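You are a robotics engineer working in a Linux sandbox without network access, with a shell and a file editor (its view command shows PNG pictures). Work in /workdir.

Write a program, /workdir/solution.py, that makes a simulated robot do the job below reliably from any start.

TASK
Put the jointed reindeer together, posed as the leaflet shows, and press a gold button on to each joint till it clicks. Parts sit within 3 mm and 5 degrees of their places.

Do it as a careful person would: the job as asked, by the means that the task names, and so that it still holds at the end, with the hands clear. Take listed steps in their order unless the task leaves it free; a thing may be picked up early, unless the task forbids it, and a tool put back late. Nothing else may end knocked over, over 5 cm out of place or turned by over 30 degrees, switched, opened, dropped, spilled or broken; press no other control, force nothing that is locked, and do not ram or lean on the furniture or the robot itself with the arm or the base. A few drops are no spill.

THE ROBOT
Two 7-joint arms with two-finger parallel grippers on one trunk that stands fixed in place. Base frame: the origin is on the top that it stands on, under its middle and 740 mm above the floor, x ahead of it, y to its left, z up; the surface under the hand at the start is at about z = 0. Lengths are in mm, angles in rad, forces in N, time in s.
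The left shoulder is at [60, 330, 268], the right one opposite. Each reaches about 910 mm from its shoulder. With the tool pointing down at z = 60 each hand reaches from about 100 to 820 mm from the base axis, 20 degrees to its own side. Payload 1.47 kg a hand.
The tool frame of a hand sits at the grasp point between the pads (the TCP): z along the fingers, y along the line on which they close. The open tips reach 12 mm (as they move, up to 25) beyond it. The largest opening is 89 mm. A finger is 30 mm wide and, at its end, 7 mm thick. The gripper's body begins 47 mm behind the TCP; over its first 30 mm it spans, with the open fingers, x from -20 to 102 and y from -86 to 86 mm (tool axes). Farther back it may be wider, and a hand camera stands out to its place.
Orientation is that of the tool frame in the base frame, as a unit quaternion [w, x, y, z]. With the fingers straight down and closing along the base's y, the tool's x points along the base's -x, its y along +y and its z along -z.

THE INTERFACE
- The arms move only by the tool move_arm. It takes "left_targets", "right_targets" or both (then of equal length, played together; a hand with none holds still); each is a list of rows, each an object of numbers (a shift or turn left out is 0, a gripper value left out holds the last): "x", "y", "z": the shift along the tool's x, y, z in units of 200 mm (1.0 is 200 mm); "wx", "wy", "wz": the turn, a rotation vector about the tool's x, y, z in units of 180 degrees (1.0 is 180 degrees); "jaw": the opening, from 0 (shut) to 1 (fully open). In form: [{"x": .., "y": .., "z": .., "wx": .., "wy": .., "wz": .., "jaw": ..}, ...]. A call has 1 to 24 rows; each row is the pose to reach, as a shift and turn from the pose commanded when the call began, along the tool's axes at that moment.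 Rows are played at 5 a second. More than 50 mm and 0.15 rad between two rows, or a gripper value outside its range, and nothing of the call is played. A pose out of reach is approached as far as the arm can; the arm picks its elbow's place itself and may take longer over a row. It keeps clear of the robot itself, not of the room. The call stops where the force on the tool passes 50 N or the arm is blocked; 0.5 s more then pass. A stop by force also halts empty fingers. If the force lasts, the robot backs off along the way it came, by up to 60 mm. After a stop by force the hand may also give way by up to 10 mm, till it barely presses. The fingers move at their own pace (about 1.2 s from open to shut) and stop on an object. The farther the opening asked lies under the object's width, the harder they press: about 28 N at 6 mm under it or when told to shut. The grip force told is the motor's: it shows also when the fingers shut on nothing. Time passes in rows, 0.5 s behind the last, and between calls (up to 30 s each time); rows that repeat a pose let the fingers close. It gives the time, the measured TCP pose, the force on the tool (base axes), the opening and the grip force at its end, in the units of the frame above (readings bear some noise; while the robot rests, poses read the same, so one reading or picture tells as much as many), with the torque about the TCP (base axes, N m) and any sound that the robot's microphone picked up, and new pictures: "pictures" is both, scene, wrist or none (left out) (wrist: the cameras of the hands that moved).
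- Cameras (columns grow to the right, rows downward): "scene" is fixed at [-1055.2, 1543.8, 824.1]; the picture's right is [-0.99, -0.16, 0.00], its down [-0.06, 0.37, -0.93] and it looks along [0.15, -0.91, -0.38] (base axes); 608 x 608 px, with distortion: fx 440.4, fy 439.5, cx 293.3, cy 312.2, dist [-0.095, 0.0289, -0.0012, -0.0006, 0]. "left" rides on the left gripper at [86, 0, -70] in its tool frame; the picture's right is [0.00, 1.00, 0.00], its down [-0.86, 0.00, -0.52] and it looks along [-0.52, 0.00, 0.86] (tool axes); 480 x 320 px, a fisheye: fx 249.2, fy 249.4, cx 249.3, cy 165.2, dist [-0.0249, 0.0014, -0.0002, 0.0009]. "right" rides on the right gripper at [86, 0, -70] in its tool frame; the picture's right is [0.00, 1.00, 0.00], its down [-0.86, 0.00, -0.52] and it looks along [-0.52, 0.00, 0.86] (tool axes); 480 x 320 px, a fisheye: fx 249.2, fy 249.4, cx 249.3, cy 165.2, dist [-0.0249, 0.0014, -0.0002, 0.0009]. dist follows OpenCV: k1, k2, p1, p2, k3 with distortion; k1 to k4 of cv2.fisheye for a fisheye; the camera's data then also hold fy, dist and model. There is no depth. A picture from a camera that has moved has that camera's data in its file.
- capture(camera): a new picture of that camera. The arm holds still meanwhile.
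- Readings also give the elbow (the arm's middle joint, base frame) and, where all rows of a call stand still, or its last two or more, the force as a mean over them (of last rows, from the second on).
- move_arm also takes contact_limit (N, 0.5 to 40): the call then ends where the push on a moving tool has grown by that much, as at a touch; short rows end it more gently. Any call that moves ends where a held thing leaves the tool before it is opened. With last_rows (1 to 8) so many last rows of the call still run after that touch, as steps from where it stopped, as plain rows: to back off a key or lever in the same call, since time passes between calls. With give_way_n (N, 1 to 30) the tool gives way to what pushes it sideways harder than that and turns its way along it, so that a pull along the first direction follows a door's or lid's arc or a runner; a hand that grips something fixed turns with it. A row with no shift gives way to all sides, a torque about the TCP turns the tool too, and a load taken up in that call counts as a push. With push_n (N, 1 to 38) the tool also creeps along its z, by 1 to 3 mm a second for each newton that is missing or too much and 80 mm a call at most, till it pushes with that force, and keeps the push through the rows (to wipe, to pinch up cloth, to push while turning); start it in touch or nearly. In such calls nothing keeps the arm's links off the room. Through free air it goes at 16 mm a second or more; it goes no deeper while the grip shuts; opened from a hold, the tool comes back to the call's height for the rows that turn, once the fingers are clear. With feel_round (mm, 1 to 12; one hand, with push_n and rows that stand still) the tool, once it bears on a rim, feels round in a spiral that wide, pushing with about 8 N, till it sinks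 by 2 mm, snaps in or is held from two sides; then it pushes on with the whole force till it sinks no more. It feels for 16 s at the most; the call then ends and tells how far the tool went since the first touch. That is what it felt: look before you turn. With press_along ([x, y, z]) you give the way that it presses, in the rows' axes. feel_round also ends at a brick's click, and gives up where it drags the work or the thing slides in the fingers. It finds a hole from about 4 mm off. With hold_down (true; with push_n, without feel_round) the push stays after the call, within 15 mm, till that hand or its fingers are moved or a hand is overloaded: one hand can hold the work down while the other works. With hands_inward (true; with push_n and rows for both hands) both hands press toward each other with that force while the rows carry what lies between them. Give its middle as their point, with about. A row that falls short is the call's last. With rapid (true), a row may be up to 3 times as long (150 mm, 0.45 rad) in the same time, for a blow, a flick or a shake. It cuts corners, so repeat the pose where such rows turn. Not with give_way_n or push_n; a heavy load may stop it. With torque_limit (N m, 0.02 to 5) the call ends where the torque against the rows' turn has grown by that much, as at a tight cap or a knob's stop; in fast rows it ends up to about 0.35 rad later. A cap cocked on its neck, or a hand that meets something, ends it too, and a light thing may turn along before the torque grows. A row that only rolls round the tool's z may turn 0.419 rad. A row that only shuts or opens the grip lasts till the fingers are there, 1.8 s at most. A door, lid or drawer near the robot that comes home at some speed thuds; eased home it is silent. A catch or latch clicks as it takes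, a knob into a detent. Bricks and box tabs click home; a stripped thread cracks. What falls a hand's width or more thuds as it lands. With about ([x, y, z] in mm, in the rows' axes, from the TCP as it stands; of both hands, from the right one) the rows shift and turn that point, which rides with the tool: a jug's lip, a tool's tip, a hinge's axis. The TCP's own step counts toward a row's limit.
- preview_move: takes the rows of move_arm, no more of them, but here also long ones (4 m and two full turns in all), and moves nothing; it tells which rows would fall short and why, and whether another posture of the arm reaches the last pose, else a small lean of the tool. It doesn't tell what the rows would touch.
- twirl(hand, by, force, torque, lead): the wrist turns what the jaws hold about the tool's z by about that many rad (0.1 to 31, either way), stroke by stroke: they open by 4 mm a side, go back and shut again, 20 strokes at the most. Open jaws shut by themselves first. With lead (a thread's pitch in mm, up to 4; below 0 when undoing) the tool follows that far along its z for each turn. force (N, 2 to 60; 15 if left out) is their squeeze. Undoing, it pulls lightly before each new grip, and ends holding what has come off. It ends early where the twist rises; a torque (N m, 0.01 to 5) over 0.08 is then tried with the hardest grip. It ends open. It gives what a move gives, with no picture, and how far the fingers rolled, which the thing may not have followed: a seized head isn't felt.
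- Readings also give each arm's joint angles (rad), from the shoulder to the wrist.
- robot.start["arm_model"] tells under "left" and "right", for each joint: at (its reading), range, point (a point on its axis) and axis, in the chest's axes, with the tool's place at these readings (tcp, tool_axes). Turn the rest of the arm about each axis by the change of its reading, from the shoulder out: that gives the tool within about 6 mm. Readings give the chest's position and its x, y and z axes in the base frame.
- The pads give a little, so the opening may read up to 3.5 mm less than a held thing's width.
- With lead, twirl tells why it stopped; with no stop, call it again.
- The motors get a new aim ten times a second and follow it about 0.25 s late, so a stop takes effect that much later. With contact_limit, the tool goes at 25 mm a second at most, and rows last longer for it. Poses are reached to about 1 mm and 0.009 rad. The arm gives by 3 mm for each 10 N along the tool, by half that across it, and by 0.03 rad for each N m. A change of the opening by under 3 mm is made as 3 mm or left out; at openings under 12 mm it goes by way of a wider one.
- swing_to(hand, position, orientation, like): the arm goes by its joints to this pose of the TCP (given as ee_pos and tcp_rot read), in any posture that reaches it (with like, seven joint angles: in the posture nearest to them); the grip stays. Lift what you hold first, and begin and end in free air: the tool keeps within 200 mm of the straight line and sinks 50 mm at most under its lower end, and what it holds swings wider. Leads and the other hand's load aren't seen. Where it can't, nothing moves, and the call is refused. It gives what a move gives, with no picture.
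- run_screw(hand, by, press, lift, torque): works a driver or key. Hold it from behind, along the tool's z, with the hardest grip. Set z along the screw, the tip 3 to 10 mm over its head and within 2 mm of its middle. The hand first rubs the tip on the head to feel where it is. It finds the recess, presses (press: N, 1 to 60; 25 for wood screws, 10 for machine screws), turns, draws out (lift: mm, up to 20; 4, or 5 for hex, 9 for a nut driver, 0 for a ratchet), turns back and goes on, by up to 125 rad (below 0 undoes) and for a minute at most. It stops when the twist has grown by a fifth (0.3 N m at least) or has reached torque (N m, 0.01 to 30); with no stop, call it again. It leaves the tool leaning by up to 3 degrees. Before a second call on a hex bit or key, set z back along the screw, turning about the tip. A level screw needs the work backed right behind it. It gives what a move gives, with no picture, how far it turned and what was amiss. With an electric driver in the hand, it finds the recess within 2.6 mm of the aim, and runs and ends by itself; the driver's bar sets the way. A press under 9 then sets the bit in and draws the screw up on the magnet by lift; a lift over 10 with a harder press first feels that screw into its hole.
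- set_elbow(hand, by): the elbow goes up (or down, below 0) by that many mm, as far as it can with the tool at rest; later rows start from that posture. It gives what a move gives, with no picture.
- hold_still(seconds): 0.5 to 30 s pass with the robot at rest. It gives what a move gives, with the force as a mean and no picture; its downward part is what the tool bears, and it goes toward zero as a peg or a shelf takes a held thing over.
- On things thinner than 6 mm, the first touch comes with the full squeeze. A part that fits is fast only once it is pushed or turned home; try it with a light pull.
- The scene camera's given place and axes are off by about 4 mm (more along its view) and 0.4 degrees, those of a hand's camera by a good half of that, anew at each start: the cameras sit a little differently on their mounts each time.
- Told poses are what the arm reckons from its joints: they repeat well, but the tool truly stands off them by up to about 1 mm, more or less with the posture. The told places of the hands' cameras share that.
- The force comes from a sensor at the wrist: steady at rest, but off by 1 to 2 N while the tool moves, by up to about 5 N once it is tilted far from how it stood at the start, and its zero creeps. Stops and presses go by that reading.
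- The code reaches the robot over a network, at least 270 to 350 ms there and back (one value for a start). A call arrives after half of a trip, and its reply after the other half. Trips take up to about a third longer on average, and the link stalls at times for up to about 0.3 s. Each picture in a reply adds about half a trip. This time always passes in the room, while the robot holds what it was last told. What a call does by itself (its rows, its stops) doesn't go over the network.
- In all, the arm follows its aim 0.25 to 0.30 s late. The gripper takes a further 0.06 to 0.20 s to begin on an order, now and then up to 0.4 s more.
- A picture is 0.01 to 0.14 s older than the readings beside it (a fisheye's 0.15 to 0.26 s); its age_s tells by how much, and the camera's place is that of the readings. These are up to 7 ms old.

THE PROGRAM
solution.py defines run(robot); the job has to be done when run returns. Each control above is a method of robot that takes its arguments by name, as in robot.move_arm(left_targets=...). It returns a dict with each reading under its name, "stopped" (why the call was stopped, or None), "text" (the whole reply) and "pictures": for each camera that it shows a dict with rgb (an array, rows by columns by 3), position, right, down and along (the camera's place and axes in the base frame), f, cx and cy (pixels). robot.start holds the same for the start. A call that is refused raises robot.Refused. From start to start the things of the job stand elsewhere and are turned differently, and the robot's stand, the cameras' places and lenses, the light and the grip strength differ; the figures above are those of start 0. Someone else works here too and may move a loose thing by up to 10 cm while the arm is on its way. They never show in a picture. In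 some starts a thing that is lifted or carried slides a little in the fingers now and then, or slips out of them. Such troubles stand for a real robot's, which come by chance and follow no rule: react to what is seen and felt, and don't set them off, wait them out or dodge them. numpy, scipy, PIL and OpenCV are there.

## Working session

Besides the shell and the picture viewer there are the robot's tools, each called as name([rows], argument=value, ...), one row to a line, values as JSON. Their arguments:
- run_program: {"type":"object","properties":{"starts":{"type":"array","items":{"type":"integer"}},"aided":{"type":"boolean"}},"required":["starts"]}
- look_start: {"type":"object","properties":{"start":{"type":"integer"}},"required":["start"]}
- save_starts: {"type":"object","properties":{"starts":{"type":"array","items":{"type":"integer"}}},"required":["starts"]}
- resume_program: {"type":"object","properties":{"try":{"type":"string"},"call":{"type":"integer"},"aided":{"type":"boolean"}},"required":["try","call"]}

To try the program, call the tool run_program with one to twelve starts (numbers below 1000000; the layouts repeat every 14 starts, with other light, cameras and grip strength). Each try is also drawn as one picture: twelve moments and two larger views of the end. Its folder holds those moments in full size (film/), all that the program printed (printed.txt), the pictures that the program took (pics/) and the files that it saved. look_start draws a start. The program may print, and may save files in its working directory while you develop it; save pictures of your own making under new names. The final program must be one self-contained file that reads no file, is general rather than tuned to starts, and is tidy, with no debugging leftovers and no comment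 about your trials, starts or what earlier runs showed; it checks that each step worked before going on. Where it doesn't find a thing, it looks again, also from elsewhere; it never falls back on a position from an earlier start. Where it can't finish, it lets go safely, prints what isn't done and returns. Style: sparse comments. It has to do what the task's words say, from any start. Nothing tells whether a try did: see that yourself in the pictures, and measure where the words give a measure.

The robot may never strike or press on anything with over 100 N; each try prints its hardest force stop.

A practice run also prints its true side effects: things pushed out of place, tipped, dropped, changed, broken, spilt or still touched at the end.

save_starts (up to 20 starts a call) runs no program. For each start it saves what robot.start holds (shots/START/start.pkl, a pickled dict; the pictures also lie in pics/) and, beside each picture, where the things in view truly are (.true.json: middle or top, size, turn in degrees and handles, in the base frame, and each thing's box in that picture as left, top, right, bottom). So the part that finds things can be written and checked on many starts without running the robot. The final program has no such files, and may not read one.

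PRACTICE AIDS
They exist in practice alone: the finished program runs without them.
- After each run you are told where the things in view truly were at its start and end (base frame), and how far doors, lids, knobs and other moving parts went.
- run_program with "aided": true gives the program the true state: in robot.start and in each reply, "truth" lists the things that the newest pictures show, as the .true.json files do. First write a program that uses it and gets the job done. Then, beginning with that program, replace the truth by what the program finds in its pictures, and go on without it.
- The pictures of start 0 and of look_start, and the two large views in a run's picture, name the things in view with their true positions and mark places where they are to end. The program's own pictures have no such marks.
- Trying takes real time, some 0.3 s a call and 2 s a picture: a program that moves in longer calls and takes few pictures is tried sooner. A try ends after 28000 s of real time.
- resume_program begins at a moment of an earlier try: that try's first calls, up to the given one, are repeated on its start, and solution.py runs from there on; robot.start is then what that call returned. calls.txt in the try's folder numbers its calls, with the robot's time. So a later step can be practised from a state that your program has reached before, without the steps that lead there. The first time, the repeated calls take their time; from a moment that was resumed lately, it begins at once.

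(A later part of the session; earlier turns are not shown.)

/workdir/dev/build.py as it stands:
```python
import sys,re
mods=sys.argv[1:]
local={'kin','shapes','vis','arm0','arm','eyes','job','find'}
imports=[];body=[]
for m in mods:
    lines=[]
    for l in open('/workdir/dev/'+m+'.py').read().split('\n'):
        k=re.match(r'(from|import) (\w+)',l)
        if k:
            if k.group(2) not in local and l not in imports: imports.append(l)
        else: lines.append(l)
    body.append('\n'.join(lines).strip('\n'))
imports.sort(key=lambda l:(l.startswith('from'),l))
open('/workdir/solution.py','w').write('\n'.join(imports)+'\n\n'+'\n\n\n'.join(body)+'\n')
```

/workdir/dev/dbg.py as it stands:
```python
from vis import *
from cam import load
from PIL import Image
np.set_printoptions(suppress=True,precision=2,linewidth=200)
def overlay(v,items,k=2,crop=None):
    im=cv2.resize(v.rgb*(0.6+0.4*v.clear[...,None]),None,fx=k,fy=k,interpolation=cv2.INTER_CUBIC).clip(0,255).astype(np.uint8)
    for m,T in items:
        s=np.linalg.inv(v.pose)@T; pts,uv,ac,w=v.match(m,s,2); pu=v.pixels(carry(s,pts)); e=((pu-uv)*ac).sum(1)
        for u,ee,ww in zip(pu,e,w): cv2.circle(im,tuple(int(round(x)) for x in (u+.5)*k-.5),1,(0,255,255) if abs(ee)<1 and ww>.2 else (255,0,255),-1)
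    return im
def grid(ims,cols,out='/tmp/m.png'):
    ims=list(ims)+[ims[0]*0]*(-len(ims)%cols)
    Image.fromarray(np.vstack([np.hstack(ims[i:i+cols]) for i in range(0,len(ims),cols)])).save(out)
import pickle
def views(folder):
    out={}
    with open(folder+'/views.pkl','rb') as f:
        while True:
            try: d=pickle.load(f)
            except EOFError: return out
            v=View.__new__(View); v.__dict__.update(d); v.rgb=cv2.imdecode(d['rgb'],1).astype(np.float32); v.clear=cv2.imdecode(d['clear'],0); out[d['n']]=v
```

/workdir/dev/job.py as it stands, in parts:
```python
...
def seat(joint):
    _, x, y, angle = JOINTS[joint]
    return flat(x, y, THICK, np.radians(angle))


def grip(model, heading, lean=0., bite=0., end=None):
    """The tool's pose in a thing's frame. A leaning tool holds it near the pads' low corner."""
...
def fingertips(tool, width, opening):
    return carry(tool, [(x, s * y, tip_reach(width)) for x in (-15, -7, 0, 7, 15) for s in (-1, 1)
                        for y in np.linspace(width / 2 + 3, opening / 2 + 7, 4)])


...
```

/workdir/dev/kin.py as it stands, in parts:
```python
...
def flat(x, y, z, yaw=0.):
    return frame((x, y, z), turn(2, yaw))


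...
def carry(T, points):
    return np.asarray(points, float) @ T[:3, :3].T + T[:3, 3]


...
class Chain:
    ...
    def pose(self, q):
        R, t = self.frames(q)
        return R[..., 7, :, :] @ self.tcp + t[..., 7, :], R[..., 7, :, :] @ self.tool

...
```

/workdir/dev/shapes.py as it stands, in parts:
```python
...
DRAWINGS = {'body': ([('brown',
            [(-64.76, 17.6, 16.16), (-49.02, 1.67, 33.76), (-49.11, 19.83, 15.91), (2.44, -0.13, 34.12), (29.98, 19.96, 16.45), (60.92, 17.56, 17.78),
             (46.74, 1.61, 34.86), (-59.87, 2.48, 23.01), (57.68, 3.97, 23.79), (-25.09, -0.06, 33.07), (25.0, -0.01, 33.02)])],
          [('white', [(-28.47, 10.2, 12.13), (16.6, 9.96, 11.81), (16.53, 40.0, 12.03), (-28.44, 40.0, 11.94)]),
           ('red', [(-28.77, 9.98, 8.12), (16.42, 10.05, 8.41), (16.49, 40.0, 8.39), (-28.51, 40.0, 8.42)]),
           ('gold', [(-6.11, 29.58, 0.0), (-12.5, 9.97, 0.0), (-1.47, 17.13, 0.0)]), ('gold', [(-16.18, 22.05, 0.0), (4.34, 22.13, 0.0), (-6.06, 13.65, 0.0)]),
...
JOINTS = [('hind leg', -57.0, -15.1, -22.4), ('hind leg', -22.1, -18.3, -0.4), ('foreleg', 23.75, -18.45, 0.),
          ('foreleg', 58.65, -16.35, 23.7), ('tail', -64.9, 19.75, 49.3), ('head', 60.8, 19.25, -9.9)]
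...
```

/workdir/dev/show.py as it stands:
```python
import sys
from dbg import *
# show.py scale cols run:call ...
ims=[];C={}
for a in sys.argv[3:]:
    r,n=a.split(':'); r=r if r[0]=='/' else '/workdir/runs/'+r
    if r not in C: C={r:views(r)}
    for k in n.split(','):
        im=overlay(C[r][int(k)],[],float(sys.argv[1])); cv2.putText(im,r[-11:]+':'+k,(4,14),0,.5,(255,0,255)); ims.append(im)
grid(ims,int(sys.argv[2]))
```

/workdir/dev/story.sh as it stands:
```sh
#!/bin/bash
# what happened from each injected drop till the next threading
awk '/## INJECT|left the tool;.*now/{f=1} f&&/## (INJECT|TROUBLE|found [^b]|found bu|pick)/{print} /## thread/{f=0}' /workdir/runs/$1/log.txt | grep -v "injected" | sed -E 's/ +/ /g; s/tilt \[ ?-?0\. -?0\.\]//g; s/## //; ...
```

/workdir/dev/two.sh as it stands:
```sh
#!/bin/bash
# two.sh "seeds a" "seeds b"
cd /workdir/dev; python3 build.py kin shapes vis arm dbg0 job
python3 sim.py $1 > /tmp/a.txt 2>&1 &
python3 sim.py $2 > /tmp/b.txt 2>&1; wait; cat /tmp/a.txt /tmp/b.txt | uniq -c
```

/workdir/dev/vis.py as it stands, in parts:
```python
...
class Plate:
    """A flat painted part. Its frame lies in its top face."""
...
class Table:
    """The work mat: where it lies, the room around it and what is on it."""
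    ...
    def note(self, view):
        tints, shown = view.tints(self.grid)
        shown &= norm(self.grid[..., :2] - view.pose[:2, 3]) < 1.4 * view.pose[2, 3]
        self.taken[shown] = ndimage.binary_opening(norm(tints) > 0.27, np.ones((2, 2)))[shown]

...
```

View /tmp/m.png

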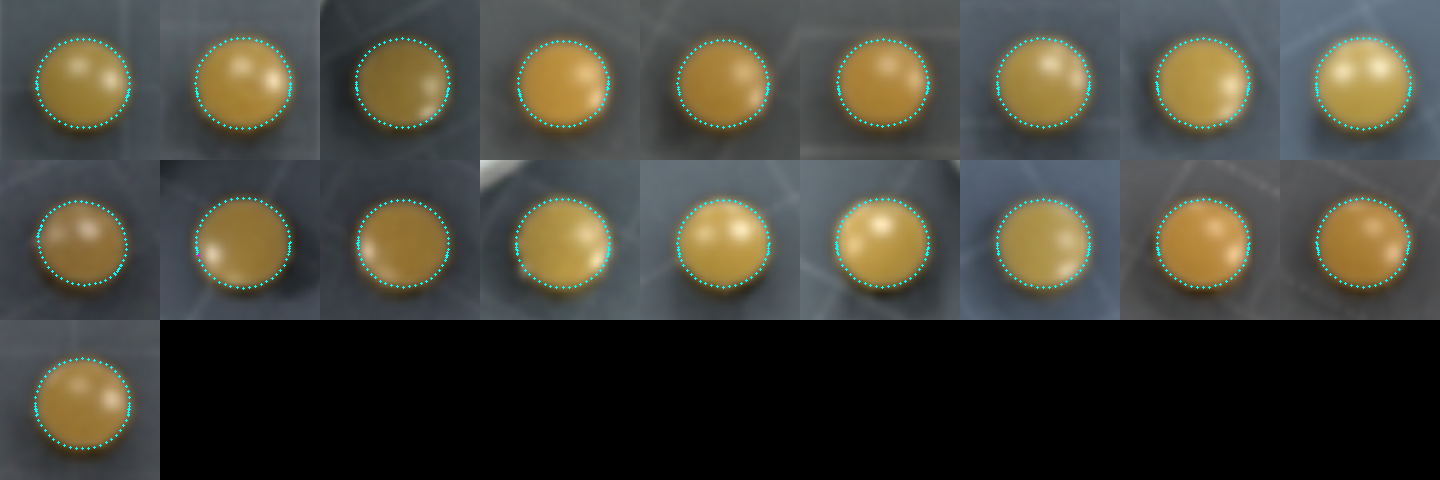

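```bash
cd /workdir/dev; bash two.sh "1" "10"; python3 build.py kin shapes vis arm dbg0 job e14
```

```text
      1 --- seed 1
      1 The reindeer is finished.
      1     calls 430 snaps 12 cpu 110
      1 --- seed 10
      1 The reindeer is finished.
      1     calls 526 snaps 12 cpu 143
```

run_program(starts=[99,104,100], aided=true)

```text
start 99: the program ran to its end; ended at 1244 s after 721 calls; force stops 0; side effects: none; picture: runs/032_start99/film.png
truly, at the start (base frame, mm): reindeer body middle [144.0, -75.0, 7.0], turned 93.0 degrees; reindeer hind leg middle [215.0, -455.0, 14.0], turned 91.0 degrees; reindeer hind leg middle [213.0, -341.0, 14.0], turned 91.0 degrees; reindeer foreleg middle [214.0, -397.0, 14.0], turned 91.0 degrees; reindeer foreleg middle [212.0, -283.0, 14.0], turned 91.0 degrees; reindeer tail middle [231.0, 81.0, 14.0], turned 91.0 degrees; reindeer head middle [214.0, 177.0, 14.0], turned 91.0 degrees; snap button middle [288.0, 18.0, 5.0], turned 99.0 degrees; snap button middle [288.0, -201.0, 5.0], turned 69.0 degrees; snap button middle [312.0, 105.0, 5.0], turned 107.0 degrees; snap button middle [331.0, -169.0, 5.0], turned 91.0 degrees; snap button middle [368.0, 130.0, 5.0], turned 87.0 degrees; snap button middle [372.0, -349.0, 5.0], turned 56.0 degrees; ribbed rest middle [214.0, -369.0, 6.0], turned -179.0 degrees; ribbed rest middle [218.0, 137.0, 6.0], turned -179.0 degrees
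truly, at the end (base frame, mm): reindeer body middle [203.0, -91.0, 7.0], turned 99.0 degrees; reindeer hind leg middle [265.0, -103.0, 6.0], turned 99.0 degrees; reindeer hind leg middle [266.0, -154.0, 6.0], turned 77.0 degrees; reindeer foreleg middle [243.0, -8.0, 9.0], turned 123.0 degrees; reindeer foreleg middle [257.0, -57.0, 5.0], turned 100.0 degrees; reindeer tail middle [186.0, -174.0, 6.0], turned 148.0 degrees; reindeer head middle [134.0, -8.0, 5.0], turned 90.0 degrees; snap button middle [289.0, 18.0, 5.0], turned 98.0 degrees; snap button middle [195.0, -158.0, 13.0], turned -141.0 degrees; snap button middle [228.0, -144.0, 13.0], turned 77.0 degrees; snap button middle [174.0, -33.0, 13.0], turned 33.0 degrees; snap button middle [248.0, -78.0, 7.0], turned 88.0 degrees; snap button middle [225.0, -109.0, 13.0], turned -124.0 degrees; ribbed rest middle [214.0, -369.0, 6.0], turned -179.0 degrees; ribbed rest middle [218.0, 137.0, 6.0], turned -179.0 degrees
truly, parts that move: red mailer right inner wall turns from 90 (shut) to 0 (open) degrees: 0 at the start, 0 to 0 on the way, 0 at the end; red mailer right wall top turns from 90 (shut) to 0 (open) degrees: 0 at the start, 0 to 0 on the way, 0 at the end; red mailer right outer wall turns from 90 (shut) to 0 (open) degrees: -0 at the start, -0 to -0 on the way, -0 at the end; red mailer right back ear turns from 90 (shut) to 0 (open) degrees: 0 at the start, 0 to 0 on the way, 0 at the end; red mailer right lid wing turns from 90 (shut) to 0 (open) degrees: 0 at the start, 0 to 0 on the way, 0 at the end
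Trying again: injected drop of the tail
Trying again: injected drop of the head
Trying again: injected drop of the button
Trying again: the fingers met something
Trying again: no loose button is to be seen
Trying again: the fingers met something
Trying again: the fingers met something
Trying again: the fingers met something
Trying again: the fingers met something
Trying again: the button is not where it was
Trying again: the fingers met something
Trying again: the fingers met something
Not done: button on the foreleg, button on the foreleg

start 104: the program ran to its end; ended at 2264 s after 1023 calls; force stops 0; side effects: none; picture: runs/032_start104/film.png
truly, at the start (base frame, mm): reindeer body middle [208.0, 11.0, 7.0], turned -98.0 degrees; reindeer hind leg middle [191.0, 385.0, 14.0], turned -85.0 degrees; reindeer hind leg middle [201.0, 272.0, 14.0], turned -85.0 degrees; reindeer foreleg middle [196.0, 328.0, 14.0], turned -85.0 degrees; reindeer foreleg middle [205.0, 214.0, 14.0], turned -85.0 degrees; reindeer tail middle [253.0, -197.0, 14.0], turned -115.0 degrees; reindeer head middle [227.0, -290.0, 14.0], turned -115.0 degrees; leaflet middle [511.0, -23.0, 131.0], turned -94.0 degrees; ribbed rest middle [241.0, -253.0, 6.0], turned -25.0 degrees; ribbed rest middle [198.0, 300.0, 6.0], turned 5.0 degrees
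truly, at the end (base frame, mm): reindeer body middle [202.0, 7.0, 7.0], turned -93.0 degrees; reindeer hind leg middle [145.0, 33.0, 6.0], turned -94.0 degrees; reindeer hind leg middle [153.0, 83.0, 6.0], turned -117.0 degrees; reindeer foreleg middle [143.0, -65.0, 5.0], turned -70.0 degrees; reindeer foreleg middle [142.0, -14.0, 6.0], turned -94.0 degrees; reindeer tail middle [236.0, 84.0, 6.0], turned -44.0 degrees; reindeer head middle [250.0, -89.0, 6.0], turned -103.0 degrees; snap button middle [184.0, 30.0, 13.0], turned 2.0 degrees; snap button middle [203.0, 44.0, 11.0], turned -22.0 degrees; snap button middle [224.0, 71.0, 13.0], turned -78.0 degrees; snap button middle [181.0, -16.0, 13.0], turned 146.0 degrees; snap button middle [217.0, -55.0, 13.0], turned 0.0 degrees; snap button middle [188.0, 65.0, 13.0], turned -136.0 degrees; ribbed rest middle [241.0, -253.0, 6.0], turned -25.0 degrees; ribbed rest middle [198.0, 300.0, 6.0], turned 5.0 degrees; leaflet middle [511.0, -23.0, 131.0], turned -94.0 degrees
truly, parts that move: red mailer right inner wall turns from 90 (shut) to 0 (open) degrees: 0 at the start, 0 to 0 on the way, 0 at the end
Trying again: injected drop of the tail
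Trying again: injected drop of the head
Trying again: injected drop of the button
Trying again: injected drop of the button
Trying again: injected drop of the button
Trying again: no loose button is to be seen
Trying again: no loose button is to be seen
Trying again: the fingers missed
Trying again: the fingers met something
Trying again: no loose button is to be seen
Not done: button on the foreleg

start 100: the program ran to its end; ended at 2808 s after 1351 calls; force stops 0; side effects: none; picture: runs/032_start100/film.png
truly, at the start (base frame, mm): reindeer body middle [192.0, 2.0, 7.0], turned -87.0 degrees; reindeer hind leg middle [186.0, 339.0, 14.0], turned -84.0 degrees; reindeer hind leg middle [198.0, 226.0, 14.0], turned -84.0 degrees; reindeer foreleg middle [192.0, 282.0, 14.0], turned -84.0 degrees; reindeer foreleg middle [204.0, 169.0, 14.0], turned -84.0 degrees; reindeer tail middle [233.0, -185.0, 14.0], turned -58.0 degrees; reindeer head middle [297.0, -258.0, 14.0], turned -58.0 degrees; leaflet middle [501.0, -8.0, 131.0], turned -88.0 degrees; ribbed rest middle [273.0, -226.0, 6.0], turned 32.0 degrees; ribbed rest middle [195.0, 254.0, 6.0], turned 6.0 degrees
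truly, at the end (base frame, mm): reindeer body middle [230.0, -8.0, 7.0], turned -86.0 degrees; reindeer hind leg middle [169.0, 11.0, 6.0], turned -87.0 degrees; reindeer hind leg middle [172.0, 61.0, 6.0], turned -109.0 degrees; reindeer foreleg middle [181.0, -87.0, 5.0], turned -62.0 degrees; reindeer foreleg middle [172.0, -36.0, 6.0], turned -87.0 degrees; reindeer tail middle [253.0, 74.0, 6.0], turned -37.0 degrees; reindeer head middle [291.0, -94.0, 6.0], turned -93.0 degrees; snap button middle [253.0, -68.0, 13.0], turned 110.0 degrees; snap button middle [212.0, -33.0, 13.0], turned 75.0 degrees; snap button middle [244.0, 58.0, 13.0], turned -68.0 degrees; snap button middle [209.0, 48.0, 13.0], turned -36.0 degrees; snap button middle [188.0, -12.0, 7.0], turned 92.0 degrees; snap button middle [209.0, 12.0, 13.0], turned 85.0 degrees; ribbed rest middle [273.0, -226.0, 6.0], turned 32.0 degrees; ribbed rest middle [195.0, 254.0, 6.0], turned 6.0 degrees; leaflet middle [501.0, -8.0, 131.0], turned -88.0 degrees
truly, parts that move: red mailer right inner wall turns from 90 (shut) to 0 (open) degrees: 0 at the start, 0 to 0 on the way, 0 at the end; red mailer right back ear turns from 90 (shut) to 0 (open) degrees: 0 at the start, 0 to 0 on the way, 0 at the end; red mailer right outer wall turns from 90 (shut) to 0 (open) degrees: -0 at the start, -0 to -0 on the way, -0 at the end; red mailer right lid wing turns from 90 (shut) to 0 (open) degrees: 0 at the start, 0 to 0 on the way, 0 at the end; red mailer right front ear turns from 90 (shut) to 0 (open) degrees: -0 at the start, -0 to -0 on the way, -0 at the end; red mailer right wall top turns from 90 (shut) to 0 (open) degrees: 0 at the start, 0 to 0 on the way, 0 at the end
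Trying again: injected drop of the tail
Trying again: injected drop of the head
Trying again: injected drop of the button
Trying again: injected drop of the button
Trying again: the button has slid in the fingers
Trying again: injected drop of the button
Trying again: no loose button is to be seen
Trying again: no loose button is to be seen
Trying again: the button did not click
Trying again: no loose button is to be seen
Trying again: the fingers met something
Trying again: the fingers met something
Trying again: the fingers met something
Trying again: the fingers met something
Trying again: the fingers met something
Trying again: the fingers met something
Trying again: the fingers met something
Not done: button on the foreleg
```

```bash
cd /workdir/runs; for r in 032_start99 032_start104 032_start100; do echo == $r; bash ../dev/story.sh $r | grep -v -E "(found|pick) (tail|head)" | tail -42; done
```

```text
== 032_start99
74 206 INJECT tail [301.1 -36.8 143.9 ] -0.8
81 262 INJECT head [242.5 92.6 62.9] -0.9
99 410 INJECT button [225.3 -107.1 65.2] -0.9
104 424 found button 0.6 [248.3 -77.3 8.3 ] yaw -169.3  [1. 0. 0.]
104 428 pick button [1.0 0.1 -0. ] yaw -1.1  0.9 [-0.3 0. 20.4 ] yaw 0.0 tilt [-14.2 0. ]
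104 430 TROUBLE the fingers met something
110 444 found button 0.3 [244.8 -78.2 8.3 ] yaw -0.0  [0. 0. 1.]
112 447 found button 0.9 [372.0 -348.3 8.3 ] yaw 0.0  [0. 0. 1.]
112 451 pick button [0.0 -0.6 -0. ] yaw 0.0  0.9 [0. 0. 19.1] yaw -85.0 
== 032_start104
70 196 INJECT tail [285.1 -49.0 78.3] -0.9
81 249 INJECT head [332.8 -22.9 126.9] -0.8
94 324 INJECT button [155.4 -104.8 59.3] -0.9
100 340 found button 0.9 [159.6 -99.6 8.3 ] yaw 0.0  [0. 0. 1.]
101 344 pick button [0.1 -0.2 -0. ] yaw 0.0  0.9 [0. 0. 19.1] yaw -111.0 
112 385 INJECT button [133.7 -183.5 52.5 ] -0.4
116 396 found button 0.9 [131.1 -198.6 8.3 ] yaw -0.0  [0. 0. 1.]
118 402 pick button [0.1 -0.1 -0. ] yaw 0.0  0.9 [0. 0. 19.1] yaw 60.4 
147 489 INJECT button [197.5 52.9 71.3] -0.9
153 504 found button 0.3 [186.2 53.5 8.3 ] yaw 0.0  [0. 0. 1.]
155 507 found button 0.9 [19.7 -74.7 8.3 ] yaw 0.0  [0. 0. 1.]
163 513 pick button [0.2 -0.0 0. ] yaw -0.0  1.0 [11.9 -10.9 17.9] yaw 137.4 tilt [49.7 0. ]
165 529 found button 0.9 [120.1 -132.1 8.3 ] yaw 0.0  [0. 0. 1.]
166 534 pick button [-0.0 -0.0 -0. ] yaw 0.0  0.9 [0. 0. 19.1] yaw -166.5 
== 032_start100
75 220 INJECT tail [270.0 -21.1 77.7] -0.9
78 232 pick free [256.9 -36.4 7.9] yaw -44.2 tilt [-2.1 -4.1] 1.0
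84 275 INJECT head [288.1 -246.3 64.0] -0.9
88 286 pick free [270.4 -250.5 21.1] yaw -54.0 tilt [-0.7 -10.3] 0.9
96 346 INJECT button [137.9 -144.8 61.0] -0.9
101 356 found button 0.9 [129.7 -123.8 8.3 ] yaw 0.0  [0. 0. 1.]
103 368 pick button [-0.5 0.5 -0. ] yaw 0.0  0.9 [0. 0. 19.1] yaw -70.9 
112 414 INJECT button [188.3 2.5 102.8] -0.9
118 432 found button 0.3 [187.5 17.3 8.3 ] yaw 103.9  [1. 0. 0.]
120 437 found button 0.9 [138.7 -143.8 8.3 ] yaw 0.0  [0. 0. 1.]
123 444 pick button [-0.8 0.2 -0. ] yaw 0.0  0.9 [0. 0. 19.1] yaw -123.3 
166 565 INJECT button [134.2 98.7 62.4] -0.9
171 579 found button 0.9 [77.8 226.0 8.3 ] yaw 0.0  [0. 0. 1.]
184 587 pick button [0.2 0.3 -0. ] yaw 0.0  0.9 [2.5 -3.6 21.4] yaw -55.4 tilt [-23.4 0. ]
186 604 found button 0.9 [88.4 144.0 8.3 ] yaw 0.0  [0. 0. 1.]
190 613 pick button [-0.2 0.0 -0. ] yaw -0.0  0.9 [0. 0. 19.1] yaw 172.2 
```

```bash
cd /workdir/runs; for r in 032_start99:540 032_start104:640 032_start100:640; do echo == $r; awk -v n=${r#*:} '$2>n && /## (TROUBLE|found bu|pick|thread|push)/' ${r%:*}/log.txt | sed -E 's/ +/ /g; s/tilt \[ ?-?0\. -?0\.\]//g; s/## //; s/(\.[0-9][0-9])[0-9]+/\1/g; s/\[ /[/g' | cut -d' ' -f2- | cut -c1-110 | head -34; done
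```

```text
== 032_start99:540
148 553 TROUBLE no loose button is to be seen
155 573 found button 0.64 [249.75 -77. 8.3 ] yaw 11.9  [1. 0. 0.]
155 577 pick button [0.2 -0.07 -0. ] yaw 1.6  0.77 [7.75 0. 17.61] yaw 0.0 tilt [0.6 0. ]
155 579 TROUBLE the fingers met something
162 595 found button 0.6 [248.15 -77.03 8.3 ] yaw -169.8  [1. 0. 0.]
162 600 pick button [-0.01 0.66 0. ] yaw -0.5  0.91 [6.72 -0. 21.57] yaw 180.0 tilt [32.4 0. ]
162 602 TROUBLE the fingers met something
169 618 found button 0.52 [249.52 -77.18 8.3 ] yaw 15.7  [1. 0. 0.]
169 622 pick button [0.37 -0.29 0. ] yaw -2.4  0.67 [4.48 0. 21.41] yaw 0.0 tilt [-23.4 0. ]
169 622 pick free [249.7 -77.42 7.94] yaw 13.3 tilt [-4.6 -0.1] 0.76
169 624 TROUBLE the fingers met something
174 639 found button 0.49 [249.86 -77.15 8.3 ] yaw 12.4  [1. 0. 0.]
174 643 pick button [0.1 -0.33 0. ] yaw -1.1  0.7 [6.72 -0. 21.57] yaw 180.0 tilt [32.4 0. ]
174 645 TROUBLE the fingers met something
181 661 found button 0.67 [250.06 -76.83 8.3 ] yaw 10.9  [1. 0. 0.]
181 666 pick button [-0.38 -0.94 -0. ] yaw 0.5  0.66 [16.19 -0. 17.93] yaw 180.0 tilt [49.7 0. ]
181 666 pick free [248.9 -74.96 8.87] yaw 12.1 tilt [-5.2 0.2] 0.65
181 666 TROUBLE the button is not where it was
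186 680 found button 0.75 [248.35 -77.61 8.3 ] yaw -169.0  [1. 0. 0.]
187 686 pick button [0.06 -0. -0. ] yaw -0.0  0.95 [6.72 0. 21.57] yaw 0.0 tilt [-32.4 0. ]
187 688 TROUBLE the fingers met something
194 703 found button 0.55 [249.09 -77.17 8.3 ] yaw 14.0  [1. 0. 0.]
194 707 pick button [0.12 0.06 -0. ] yaw -1.5  0.81 [-1.05 0. 20.78] yaw 0.0 tilt [16.9 0. ]
194 709 TROUBLE the fingers met something
== 032_start104:640
207 651 found button 0.38 [208.72 47.25 8.3 ] yaw -120.2  [1. 0. 0.]
208 654 found button 0.29 [185.14 53.96 8.3 ] yaw -0.0  [0. 0. 1.]
557 705 TROUBLE no loose button is to be seen
570 732 found button 0.31 [184.22 54.36 8.3 ] yaw -0.0  [0. 0. 1.]
575 742 found button 0.12 [215.96 49.29 8.3 ] yaw 0.0  [0. 0. 1.]
751 802 TROUBLE no loose button is to be seen
766 823 found button 0.3 [185.27 53.87 8.3 ] yaw 0.0  [0. 0. 1.]
767 826 found button 0.4 [212.41 47.26 8.3 ] yaw -116.0  [1. 0. 0.]
777 845 found button 0.25 [209.86 47.04 8.3 ] yaw -117.0  [1. 0. 0.]
789 870 found button 0.52 [213.13 46.38 8.3 ] yaw 63.7  [1. 0. 0.]
791 878 pick button [-2.98 2.2 0. ] yaw 0.0  0.92 [16.19 -0. 17.93] yaw 180.0 tilt [49.7 0. ]
791 878 pick free [211.58 48.1 16.07] yaw 63.3 tilt [2.3 0.1] 0.86
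791 883 TROUBLE the fingers missed
799 914 found button 0.48 [202.62 46.26 8.3 ] yaw 66.8  [1. 0. 0.]
800 918 pick button [-5.28 -1.19 0. ] yaw 0.2  0.8 [7.75 0. 17.61] yaw 0.0 tilt [0.6 0. ]
800 918 pick free [202.89 44.31 12.15] yaw 65.9 tilt [1.6 -0. ] 0.9
800 920 TROUBLE the fingers met something
806 933 found button 0.33 [176.64 48.41 8.3 ] yaw 0.0  [0. 0. 1.]
836 990 found button 0.33 [154.93 403.79 8.3 ] yaw -84.2  [1. 0. 0.]
1015 TROUBLE no loose button is to be seen
== 032_start100:640
196 646 found button 0.34 [182.03 21.77 8.3 ] yaw -15.5  [1. 0. 0.]
206 667 found button 0.4 [136.91 96.63 8.3 ] yaw -0.0  [0. 0. 1.]
220 695 found button 0.29 [178.92 16.94 8.3 ] yaw 71.1  [1. 0. 0.]
343 748 TROUBLE no loose button is to be seen
431 769 found button 0.38 [179.43 18.93 8.3 ] yaw -99.9  [1. 0. 0.]
432 773 found button 0.29 [188.36 55.23 8.3 ] yaw -90.3  [1. 0. 0.]
435 780 found button 0.33 [136.89 96.45 8.3 ] yaw -0.0  [0. 0. 1.]
440 790 found button 0.47 [137.55 97.56 8.3 ] yaw -0.0  [0. 0. 1.]
443 797 found button 0.28 [184.85 57.16 8.3 ] yaw 0.0  [0. 0. 1.]
544 872 TROUBLE no loose button is to be seen
575 894 found button 0.28 [187.96 56.37 8.3 ] yaw 0.0  [0. 0. 1.]
577 901 found button 0.49 [139.58 99.89 8.3 ] yaw 0.0  [0. 0. 1.]
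577 906 pick button [-2.68 -3.15 -0. ] yaw -0.0  0.51 [0. 0. 19.16] yaw 162.1 
577 906 pick free [136.36 96.67 17.41] yaw 0.0 tilt [1.5 -1.6] 0.66
578 919 thread 0 0 6.2 [-0.47 1.03]
578 924 thread 0 0 6.3 [-0.29 0.49]
578 929 thread 0 0 5.8 [0.44 -0.1 ]
578 934 thread 0.8 0.0 6.3 [0.23 1.21]
578 939 thread -0.8 0.0 5.6 [0.55 1.47]
578 944 thread 0.0 0.8 5.8 [0.61 1.24]
578 949 thread 0.0 -0.8 5.4 [-0.13 2.48]
578 954 thread 1.6 0.0 6.0 [0.44 1.86]
579 959 thread -1.6 0.0 5.8 [-0.19 2.01]
579 964 thread 0.0 1.6 6.3 [1.34 3.25]
579 969 thread 0.0 -1.6 2.3 [0.48 1.43]
579 970 push [6.7 -21.04 1.91] [-1.6 -3.6 12. ] False
579 971 push [6.7 -21.04 1.81] [-2.1 -4.4 14.8] False
579 972 push [6.7 -20.94 1.81] [-3. -6.3 20.4] False
579 973 push [6.7 -20.94 1.71] [-3.6 -7.2 23.2] False
579 974 TROUBLE the button did not click
591 1045 found button 0.86 [296.46 16.13 8.3 ] yaw -150.2  [1. 0. 0.]
591 1049 pick button [0.38 0.02 -0. ] yaw -0.8  1.0 [-0.36 0. 20.4 ] yaw 0.0 tilt [-14.2 0. ]
595 1065 found button 0.97 [285.09 30.08 8.3 ] yaw 0.0  [0. 0. 1.]
595 1069 pick button [0.3 0.03 -0. ] yaw -0.0  0.97 [0. 0. 19.16] yaw -161.5 
```

```bash
cd /workdir/runs; awk '$2==579||$2==602||$2==688||$2==709' 032_start99/log.txt | cut -c1-200;  awk '$2==920' 032_start104/log.txt | cut -c1-200; cd ..; python3 dev/show.py 1 3 032_start99:573,577,686 032_start104:648,878,918 032_start100:664,906,916
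```

```text
 155  579 right move [257.5 -75.2  25.9] err [0.6 0.3 7. ] f [-0.1  0.2  1.1] w 26.5 clr 54 time: 1004.3 / stopped in row 4 (right hand): the force on the tool changed by as much as was asked; the com
 155  579 ## TROUBLE the fingers met something
 162  602 right move [241.7 -78.8  29.9] err [-5.3 -0.9  7.3] f [-0.6  0.   1.3] w 27.3 clr 40 time: 1040.9 / stopped in row 3 (right hand): the force on the tool changed by as much as was asked; the 
 162  602 ## TROUBLE the fingers met something
 187  688 right move [241.7 -78.9  29.9] err [-4.4 -0.9  7.4] f [-0.4  0.6  0.4] w 26.9 clr 37 time: 1201.5 / stopped in row 3 (right hand): the force on the tool changed by as much as was asked; the 
 187  688 ## TROUBLE the fingers met something
 194  709 right move [248.2 -77.3  29.1] err [-2.4 -0.4  7.4] f [-0.4  0.8  0.9] w 27.3 clr 55 time: 1234.7 / stopped in row 3 (right hand): the force on the tool changed by as much as was asked; the 
 194  709 ## TROUBLE the fingers met something
 800  920 left move [205.8  50.9  30. ] err [-0.5 -0.6 12.6] f [-0.4 -1.2  2.1] w 27.3 clr 75 time: 1972.5 / stopped in row 2 (left hand): the force on the tool changed by as much as was asked; the co
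 800  920 ## TROUBLE the fingers met somethingTraceback (most recent call last):
  File "/workdir/dev/show.py", line 9, in <module>
    im=overlay(C[r][int(k)],[],float(sys.argv[1])); cv2.putText(im,r[-11:]+':'+k,(4,14),0,.5,(255,0,255)); ims.append(im)
               ~~~~^^^^^^^^
KeyError: 648
```

View /tmp/m.png

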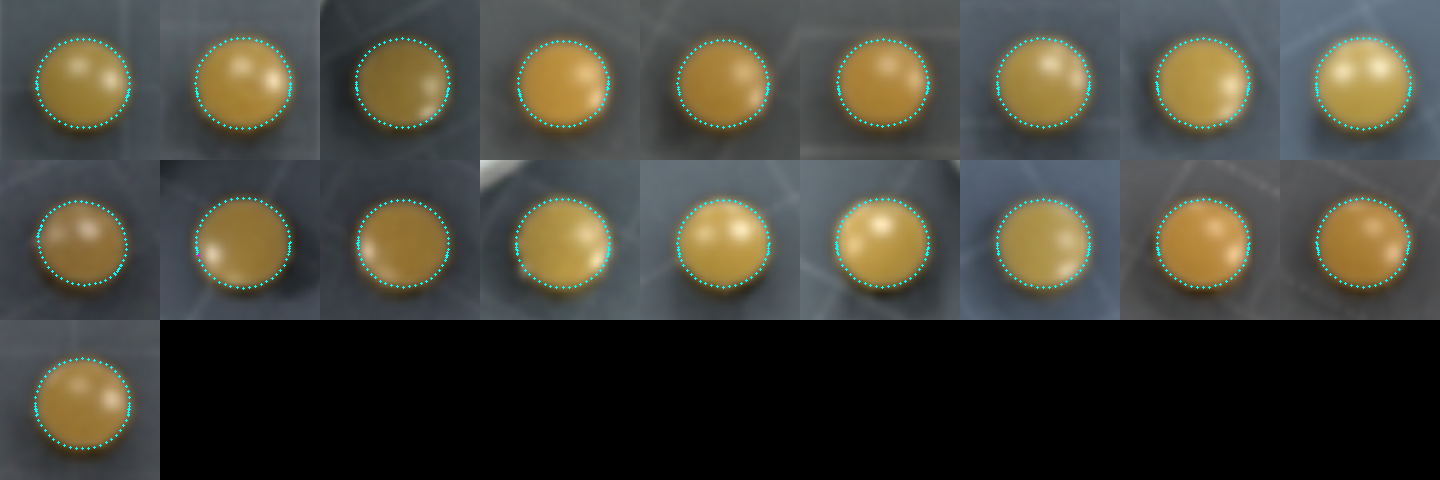

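```bash
cd /workdir; sed -i 's/C\[r\]\[int(k)\]/C[r][max(n for n in C[r] if n<=int(k))]/' dev/show.py; python3 dev/show.py 1 3 032_start99:572,577,686 032_start104:650,878,918 032_start100:666,906,916
```

```text
(no output)
```

View /tmp/m.png

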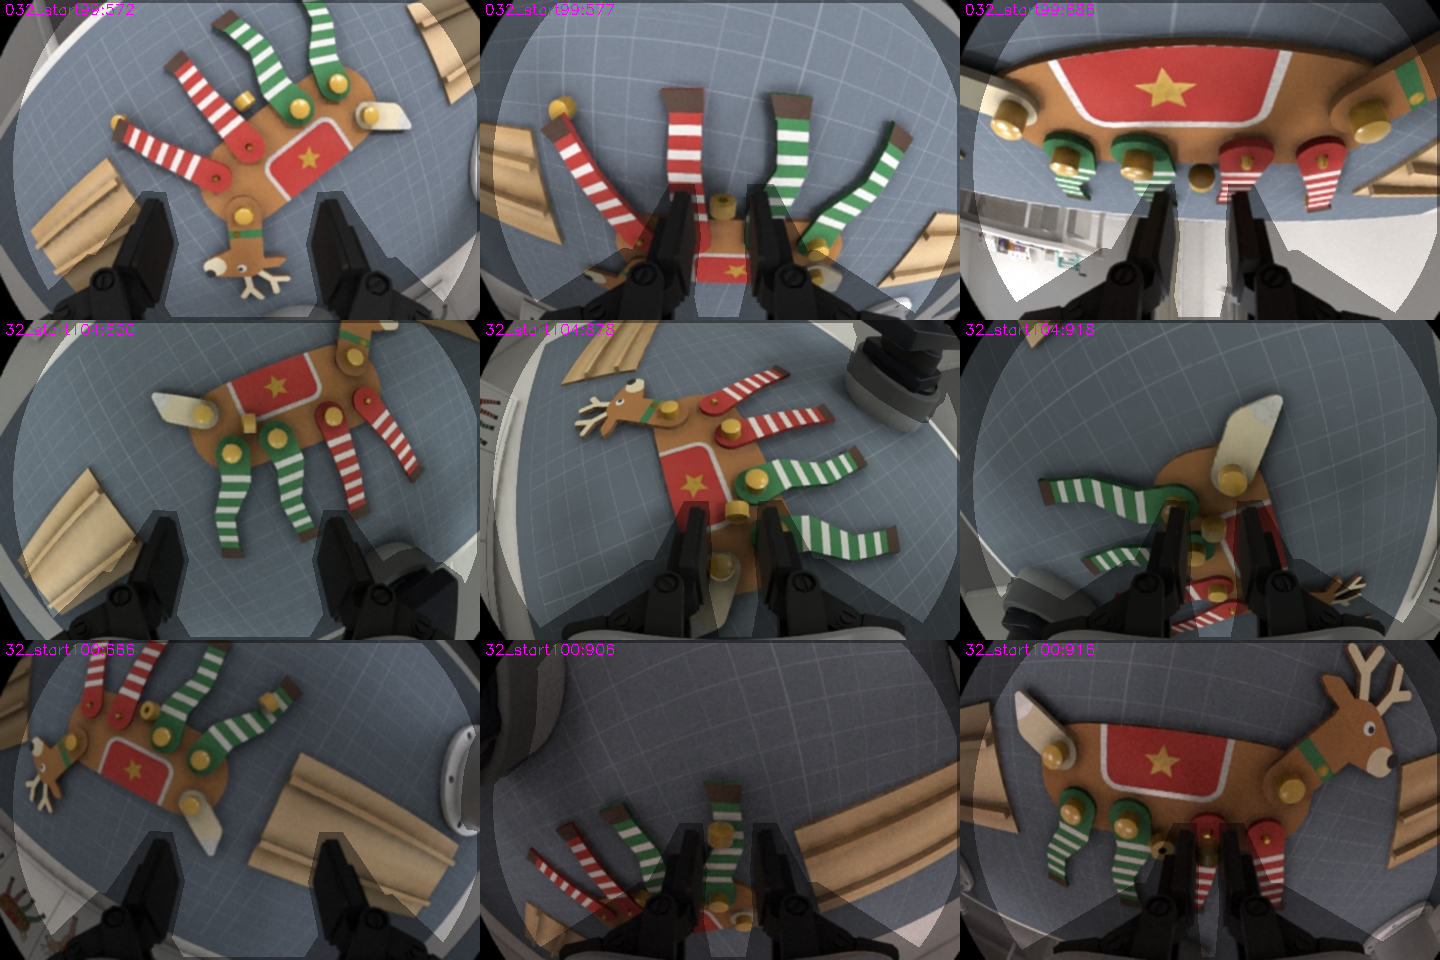

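```bash
cd /workdir/runs; grep -h -E "## (room|leads button)" 032_start99/log.txt 031_start99/log.txt /tmp/fake/1/log.txt | cut -c1-230; grep "## room" 02[6-9]*/log.txt | awk '$6==0&&$7==0&&$8==0{printf "%s %.0f %.0f; ", substr($1,10,3), $9, $10}'
```

```text
  38   17 ## leads button [array([ 294., -200.]), array([ 332., -161.]), array([311., 106.]), array([287.,  20.]), array([366., 131.]), array([ 374., -343.]), array([ 258., -256.]), array([ 179., -268.]), array([202., 222.])]
  45   52 ## room 56.0 -16.0 0.12 4.980873823095519 14.560219778561036 [368.34 199.34 156.69] stay [238.31]
  50   68 ## room 0.0 0.0 0.0 0.5541127003128907 12.0 [367.32 199.85 156.79] stay [0.55]
  20   17 ## leads button [array([ 289., -193.]), array([ 337., -168.]), array([287.,  20.]), array([311., 106.]), array([366., 131.]), array([ 374., -343.]), array([ 179., -269.])]
  25   51 ## room 56.0 -8.0 0.12 5.002384498992088 16.0 [360.44 205.8  155.49] stay [238.6]
  29   67 ## room 0.0 0.0 0.0 0.17382060344169045 14.0 [359.82 206.1  155.04] stay [0.17]
  28   16 ## leads button [array([ 372., -350.]), array([314., 108.]), array([ 288., -202.]), array([290.,  21.]), array([ 331., -170.]), array([370., 133.])]
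  37   52 ## room 40.0 -24.0 -0.12 4.5544799646984035 18.110770276274835 [367.26 177.45 157.67] stay [227.45]
  42   68 ## room 0.0 0.0 0.0 0.020287833419422918 17.08800749063506 [367.22 177.47 157.65] stay [0.02]
10/ 0 20; 11/ 0 15; 12/ 0 18; 13/ 0 15; 20/ 0 35; 22/ 2 12; 9/l 0 22; 22/ 0 22; 24/ 0 12; 26/ 0 15; 33/ 0 16; 100 0 16; 101 0 16; 102 2 10; 104 2 31; 105 0 17; 107 0 13; 98/ 0 23; 
```

```bash
cd /workdir/dev; grep -E "## (body|found|mat|cal)" ../runs/032_start99/log.txt | head -16 | cut -c1-120; cat > /tmp/t5.py <<'EOF'
import sys,builtins; sys.path.insert(0,'/workdir/dev'); builtins.LOG=lambda *a:0
from dbg import *
V=views('/workdir/runs/032_start99'); N=sorted(V); print(N[:14])
T=Table([V[n] for n in N if n<=17],flat(144,-75,4),np.array([[60,330],[60,-330],[0,0]])); ims=[T.taken.copy()]
for n in N:
    if 17<n<=68 and V[n].pose[2,3]>250: T.note(V[n]); ims.append(T.taken.copy()); print(n)
grid([np.dstack([i*255]*3).astype(np.uint8) for i in ims],3)
EOF
python3 /tmp/t5.py
```

```text
  10   17 ## mat [ -32. -496.] [388. 364.] [5.051857943619948, 4.593768977918922] 0.2626948417036612
  39   21 ## found body 0.94 [144.54 -78.36   4.  ] yaw 93.6 tilt [ 0. -0.] [0. 0. 1.]
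  39   21 ## body [144.55 -78.36   4.  ] yaw 93.6 tilt [ 0. -0.] 1.0
  41   35 ## cal left [ 0.29  0.31 -3.57] [1.5  2.27 0.51] 0.9983948635634029 [-3.1, -0.0, -1.6]
  43   52 ## cal right [3.28 0.99 7.93] [-1.44  4.04 -1.09] 0.9976095617529881 [0.0, -2.6, 1.6]
  45   57 ## body [145.37 -74.05   4.  ] yaw 93.6 tilt [ 0. -0.] 1.0
  47   68 ## found body 0.95 [201.15 -89.19   4.  ] yaw 100.2 tilt [ 0. -0.] [0. 0. 1.]
  47   68 ## body [201.15 -89.19   4.  ] yaw 100.2 tilt [ 0. -0.] 1.0
  50   72 ## found hind leg 0.92 [ 173.51 -340.8    16.  ] yaw 91.7 tilt [0. 0.] [0. 0. 1.]
  51   90 ## body [201.71 -90.97   4.  ] yaw 100.1 tilt [ 0. -0.] 1.0
  51   97 ## body [202.2  -91.37   4.  ] yaw 100.1 tilt [ 0. -0.] 1.0
  52  101 ## found hind leg 0.93 [ 175.61 -455.38   16.  ] yaw 91.8 tilt [0. 0.] [0. 0. 1.]
  61  120 ## body [201.97 -91.08   4.  ] yaw 100.4 tilt [ 0. -0.] 1.0
  61  127 ## body [201.57 -91.46   4.  ] yaw 100.3 tilt [ 0. -0.] 0.96
  62  131 ## found foreleg 0.9 [ 172.07 -284.1    16.  ] yaw 91.8 tilt [0. 0.] [0. 0. 1.]
  63  148 ## body [201.18 -91.81   4.  ] yaw 100.1 tilt [ 0. -0.] 1.0
[7, 10, 13, 17, 21, 27, 31, 35, 41, 47, 52, 57, 68, 72]
21
68
```

View /tmp/m.png

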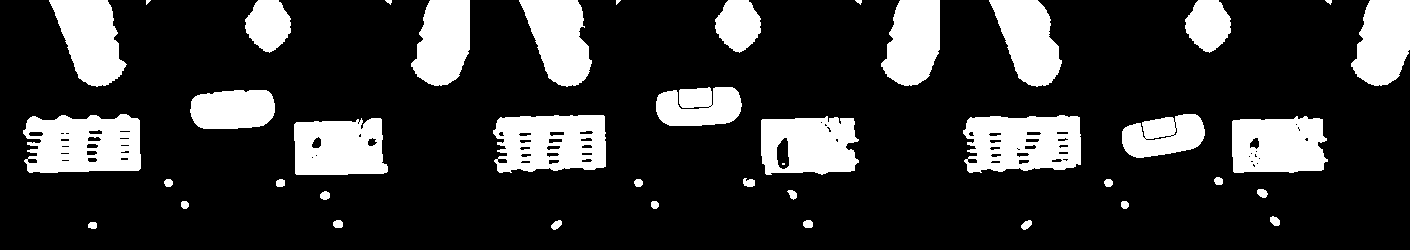

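```bash
cd /workdir/dev; cat > /tmp/t5.py <<'EOF'
import sys,builtins; sys.path.insert(0,'/workdir/dev'); builtins.LOG=lambda *a:0
from job import *
M={n:Plate(n) for n in DRAWINGS}; L=[M['body'].area]+[carry(seat(k),M[j[0]].area) for k,j in enumerate(JOINTS)]; F=np.vstack(L)
holds = [seat(k) @ grip(M[joint[0]], 0) for k, joint in enumerate(JOINTS)]
for S in F[::17], np.unique((F/8).round()*[8,8,0],axis=0), np.unique((np.vstack([F]+[fingertips(hold, 22, 30) for hold in holds])/8).round()*[8,8,0],axis=0): print(len(S),[KDTree(S[:,:2]).query(l[:,:2])[0].max().round(1) for l in L])
EOF
python3 /tmp/t5.py
```

```text
343 [np.float64(21.5), np.float64(18.1), np.float64(12.8), np.float64(17.0), np.float64(18.4), np.float64(7.9), np.float64(18.4)]
390 [np.float64(5.7), np.float64(5.5), np.float64(5.4), np.float64(5.2), np.float64(5.5), np.float64(5.5), np.float64(5.5)]
464 [np.float64(5.7), np.float64(5.5), np.float64(5.4), np.float64(5.2), np.float64(5.5), np.float64(5.5), np.float64(5.5)]
```

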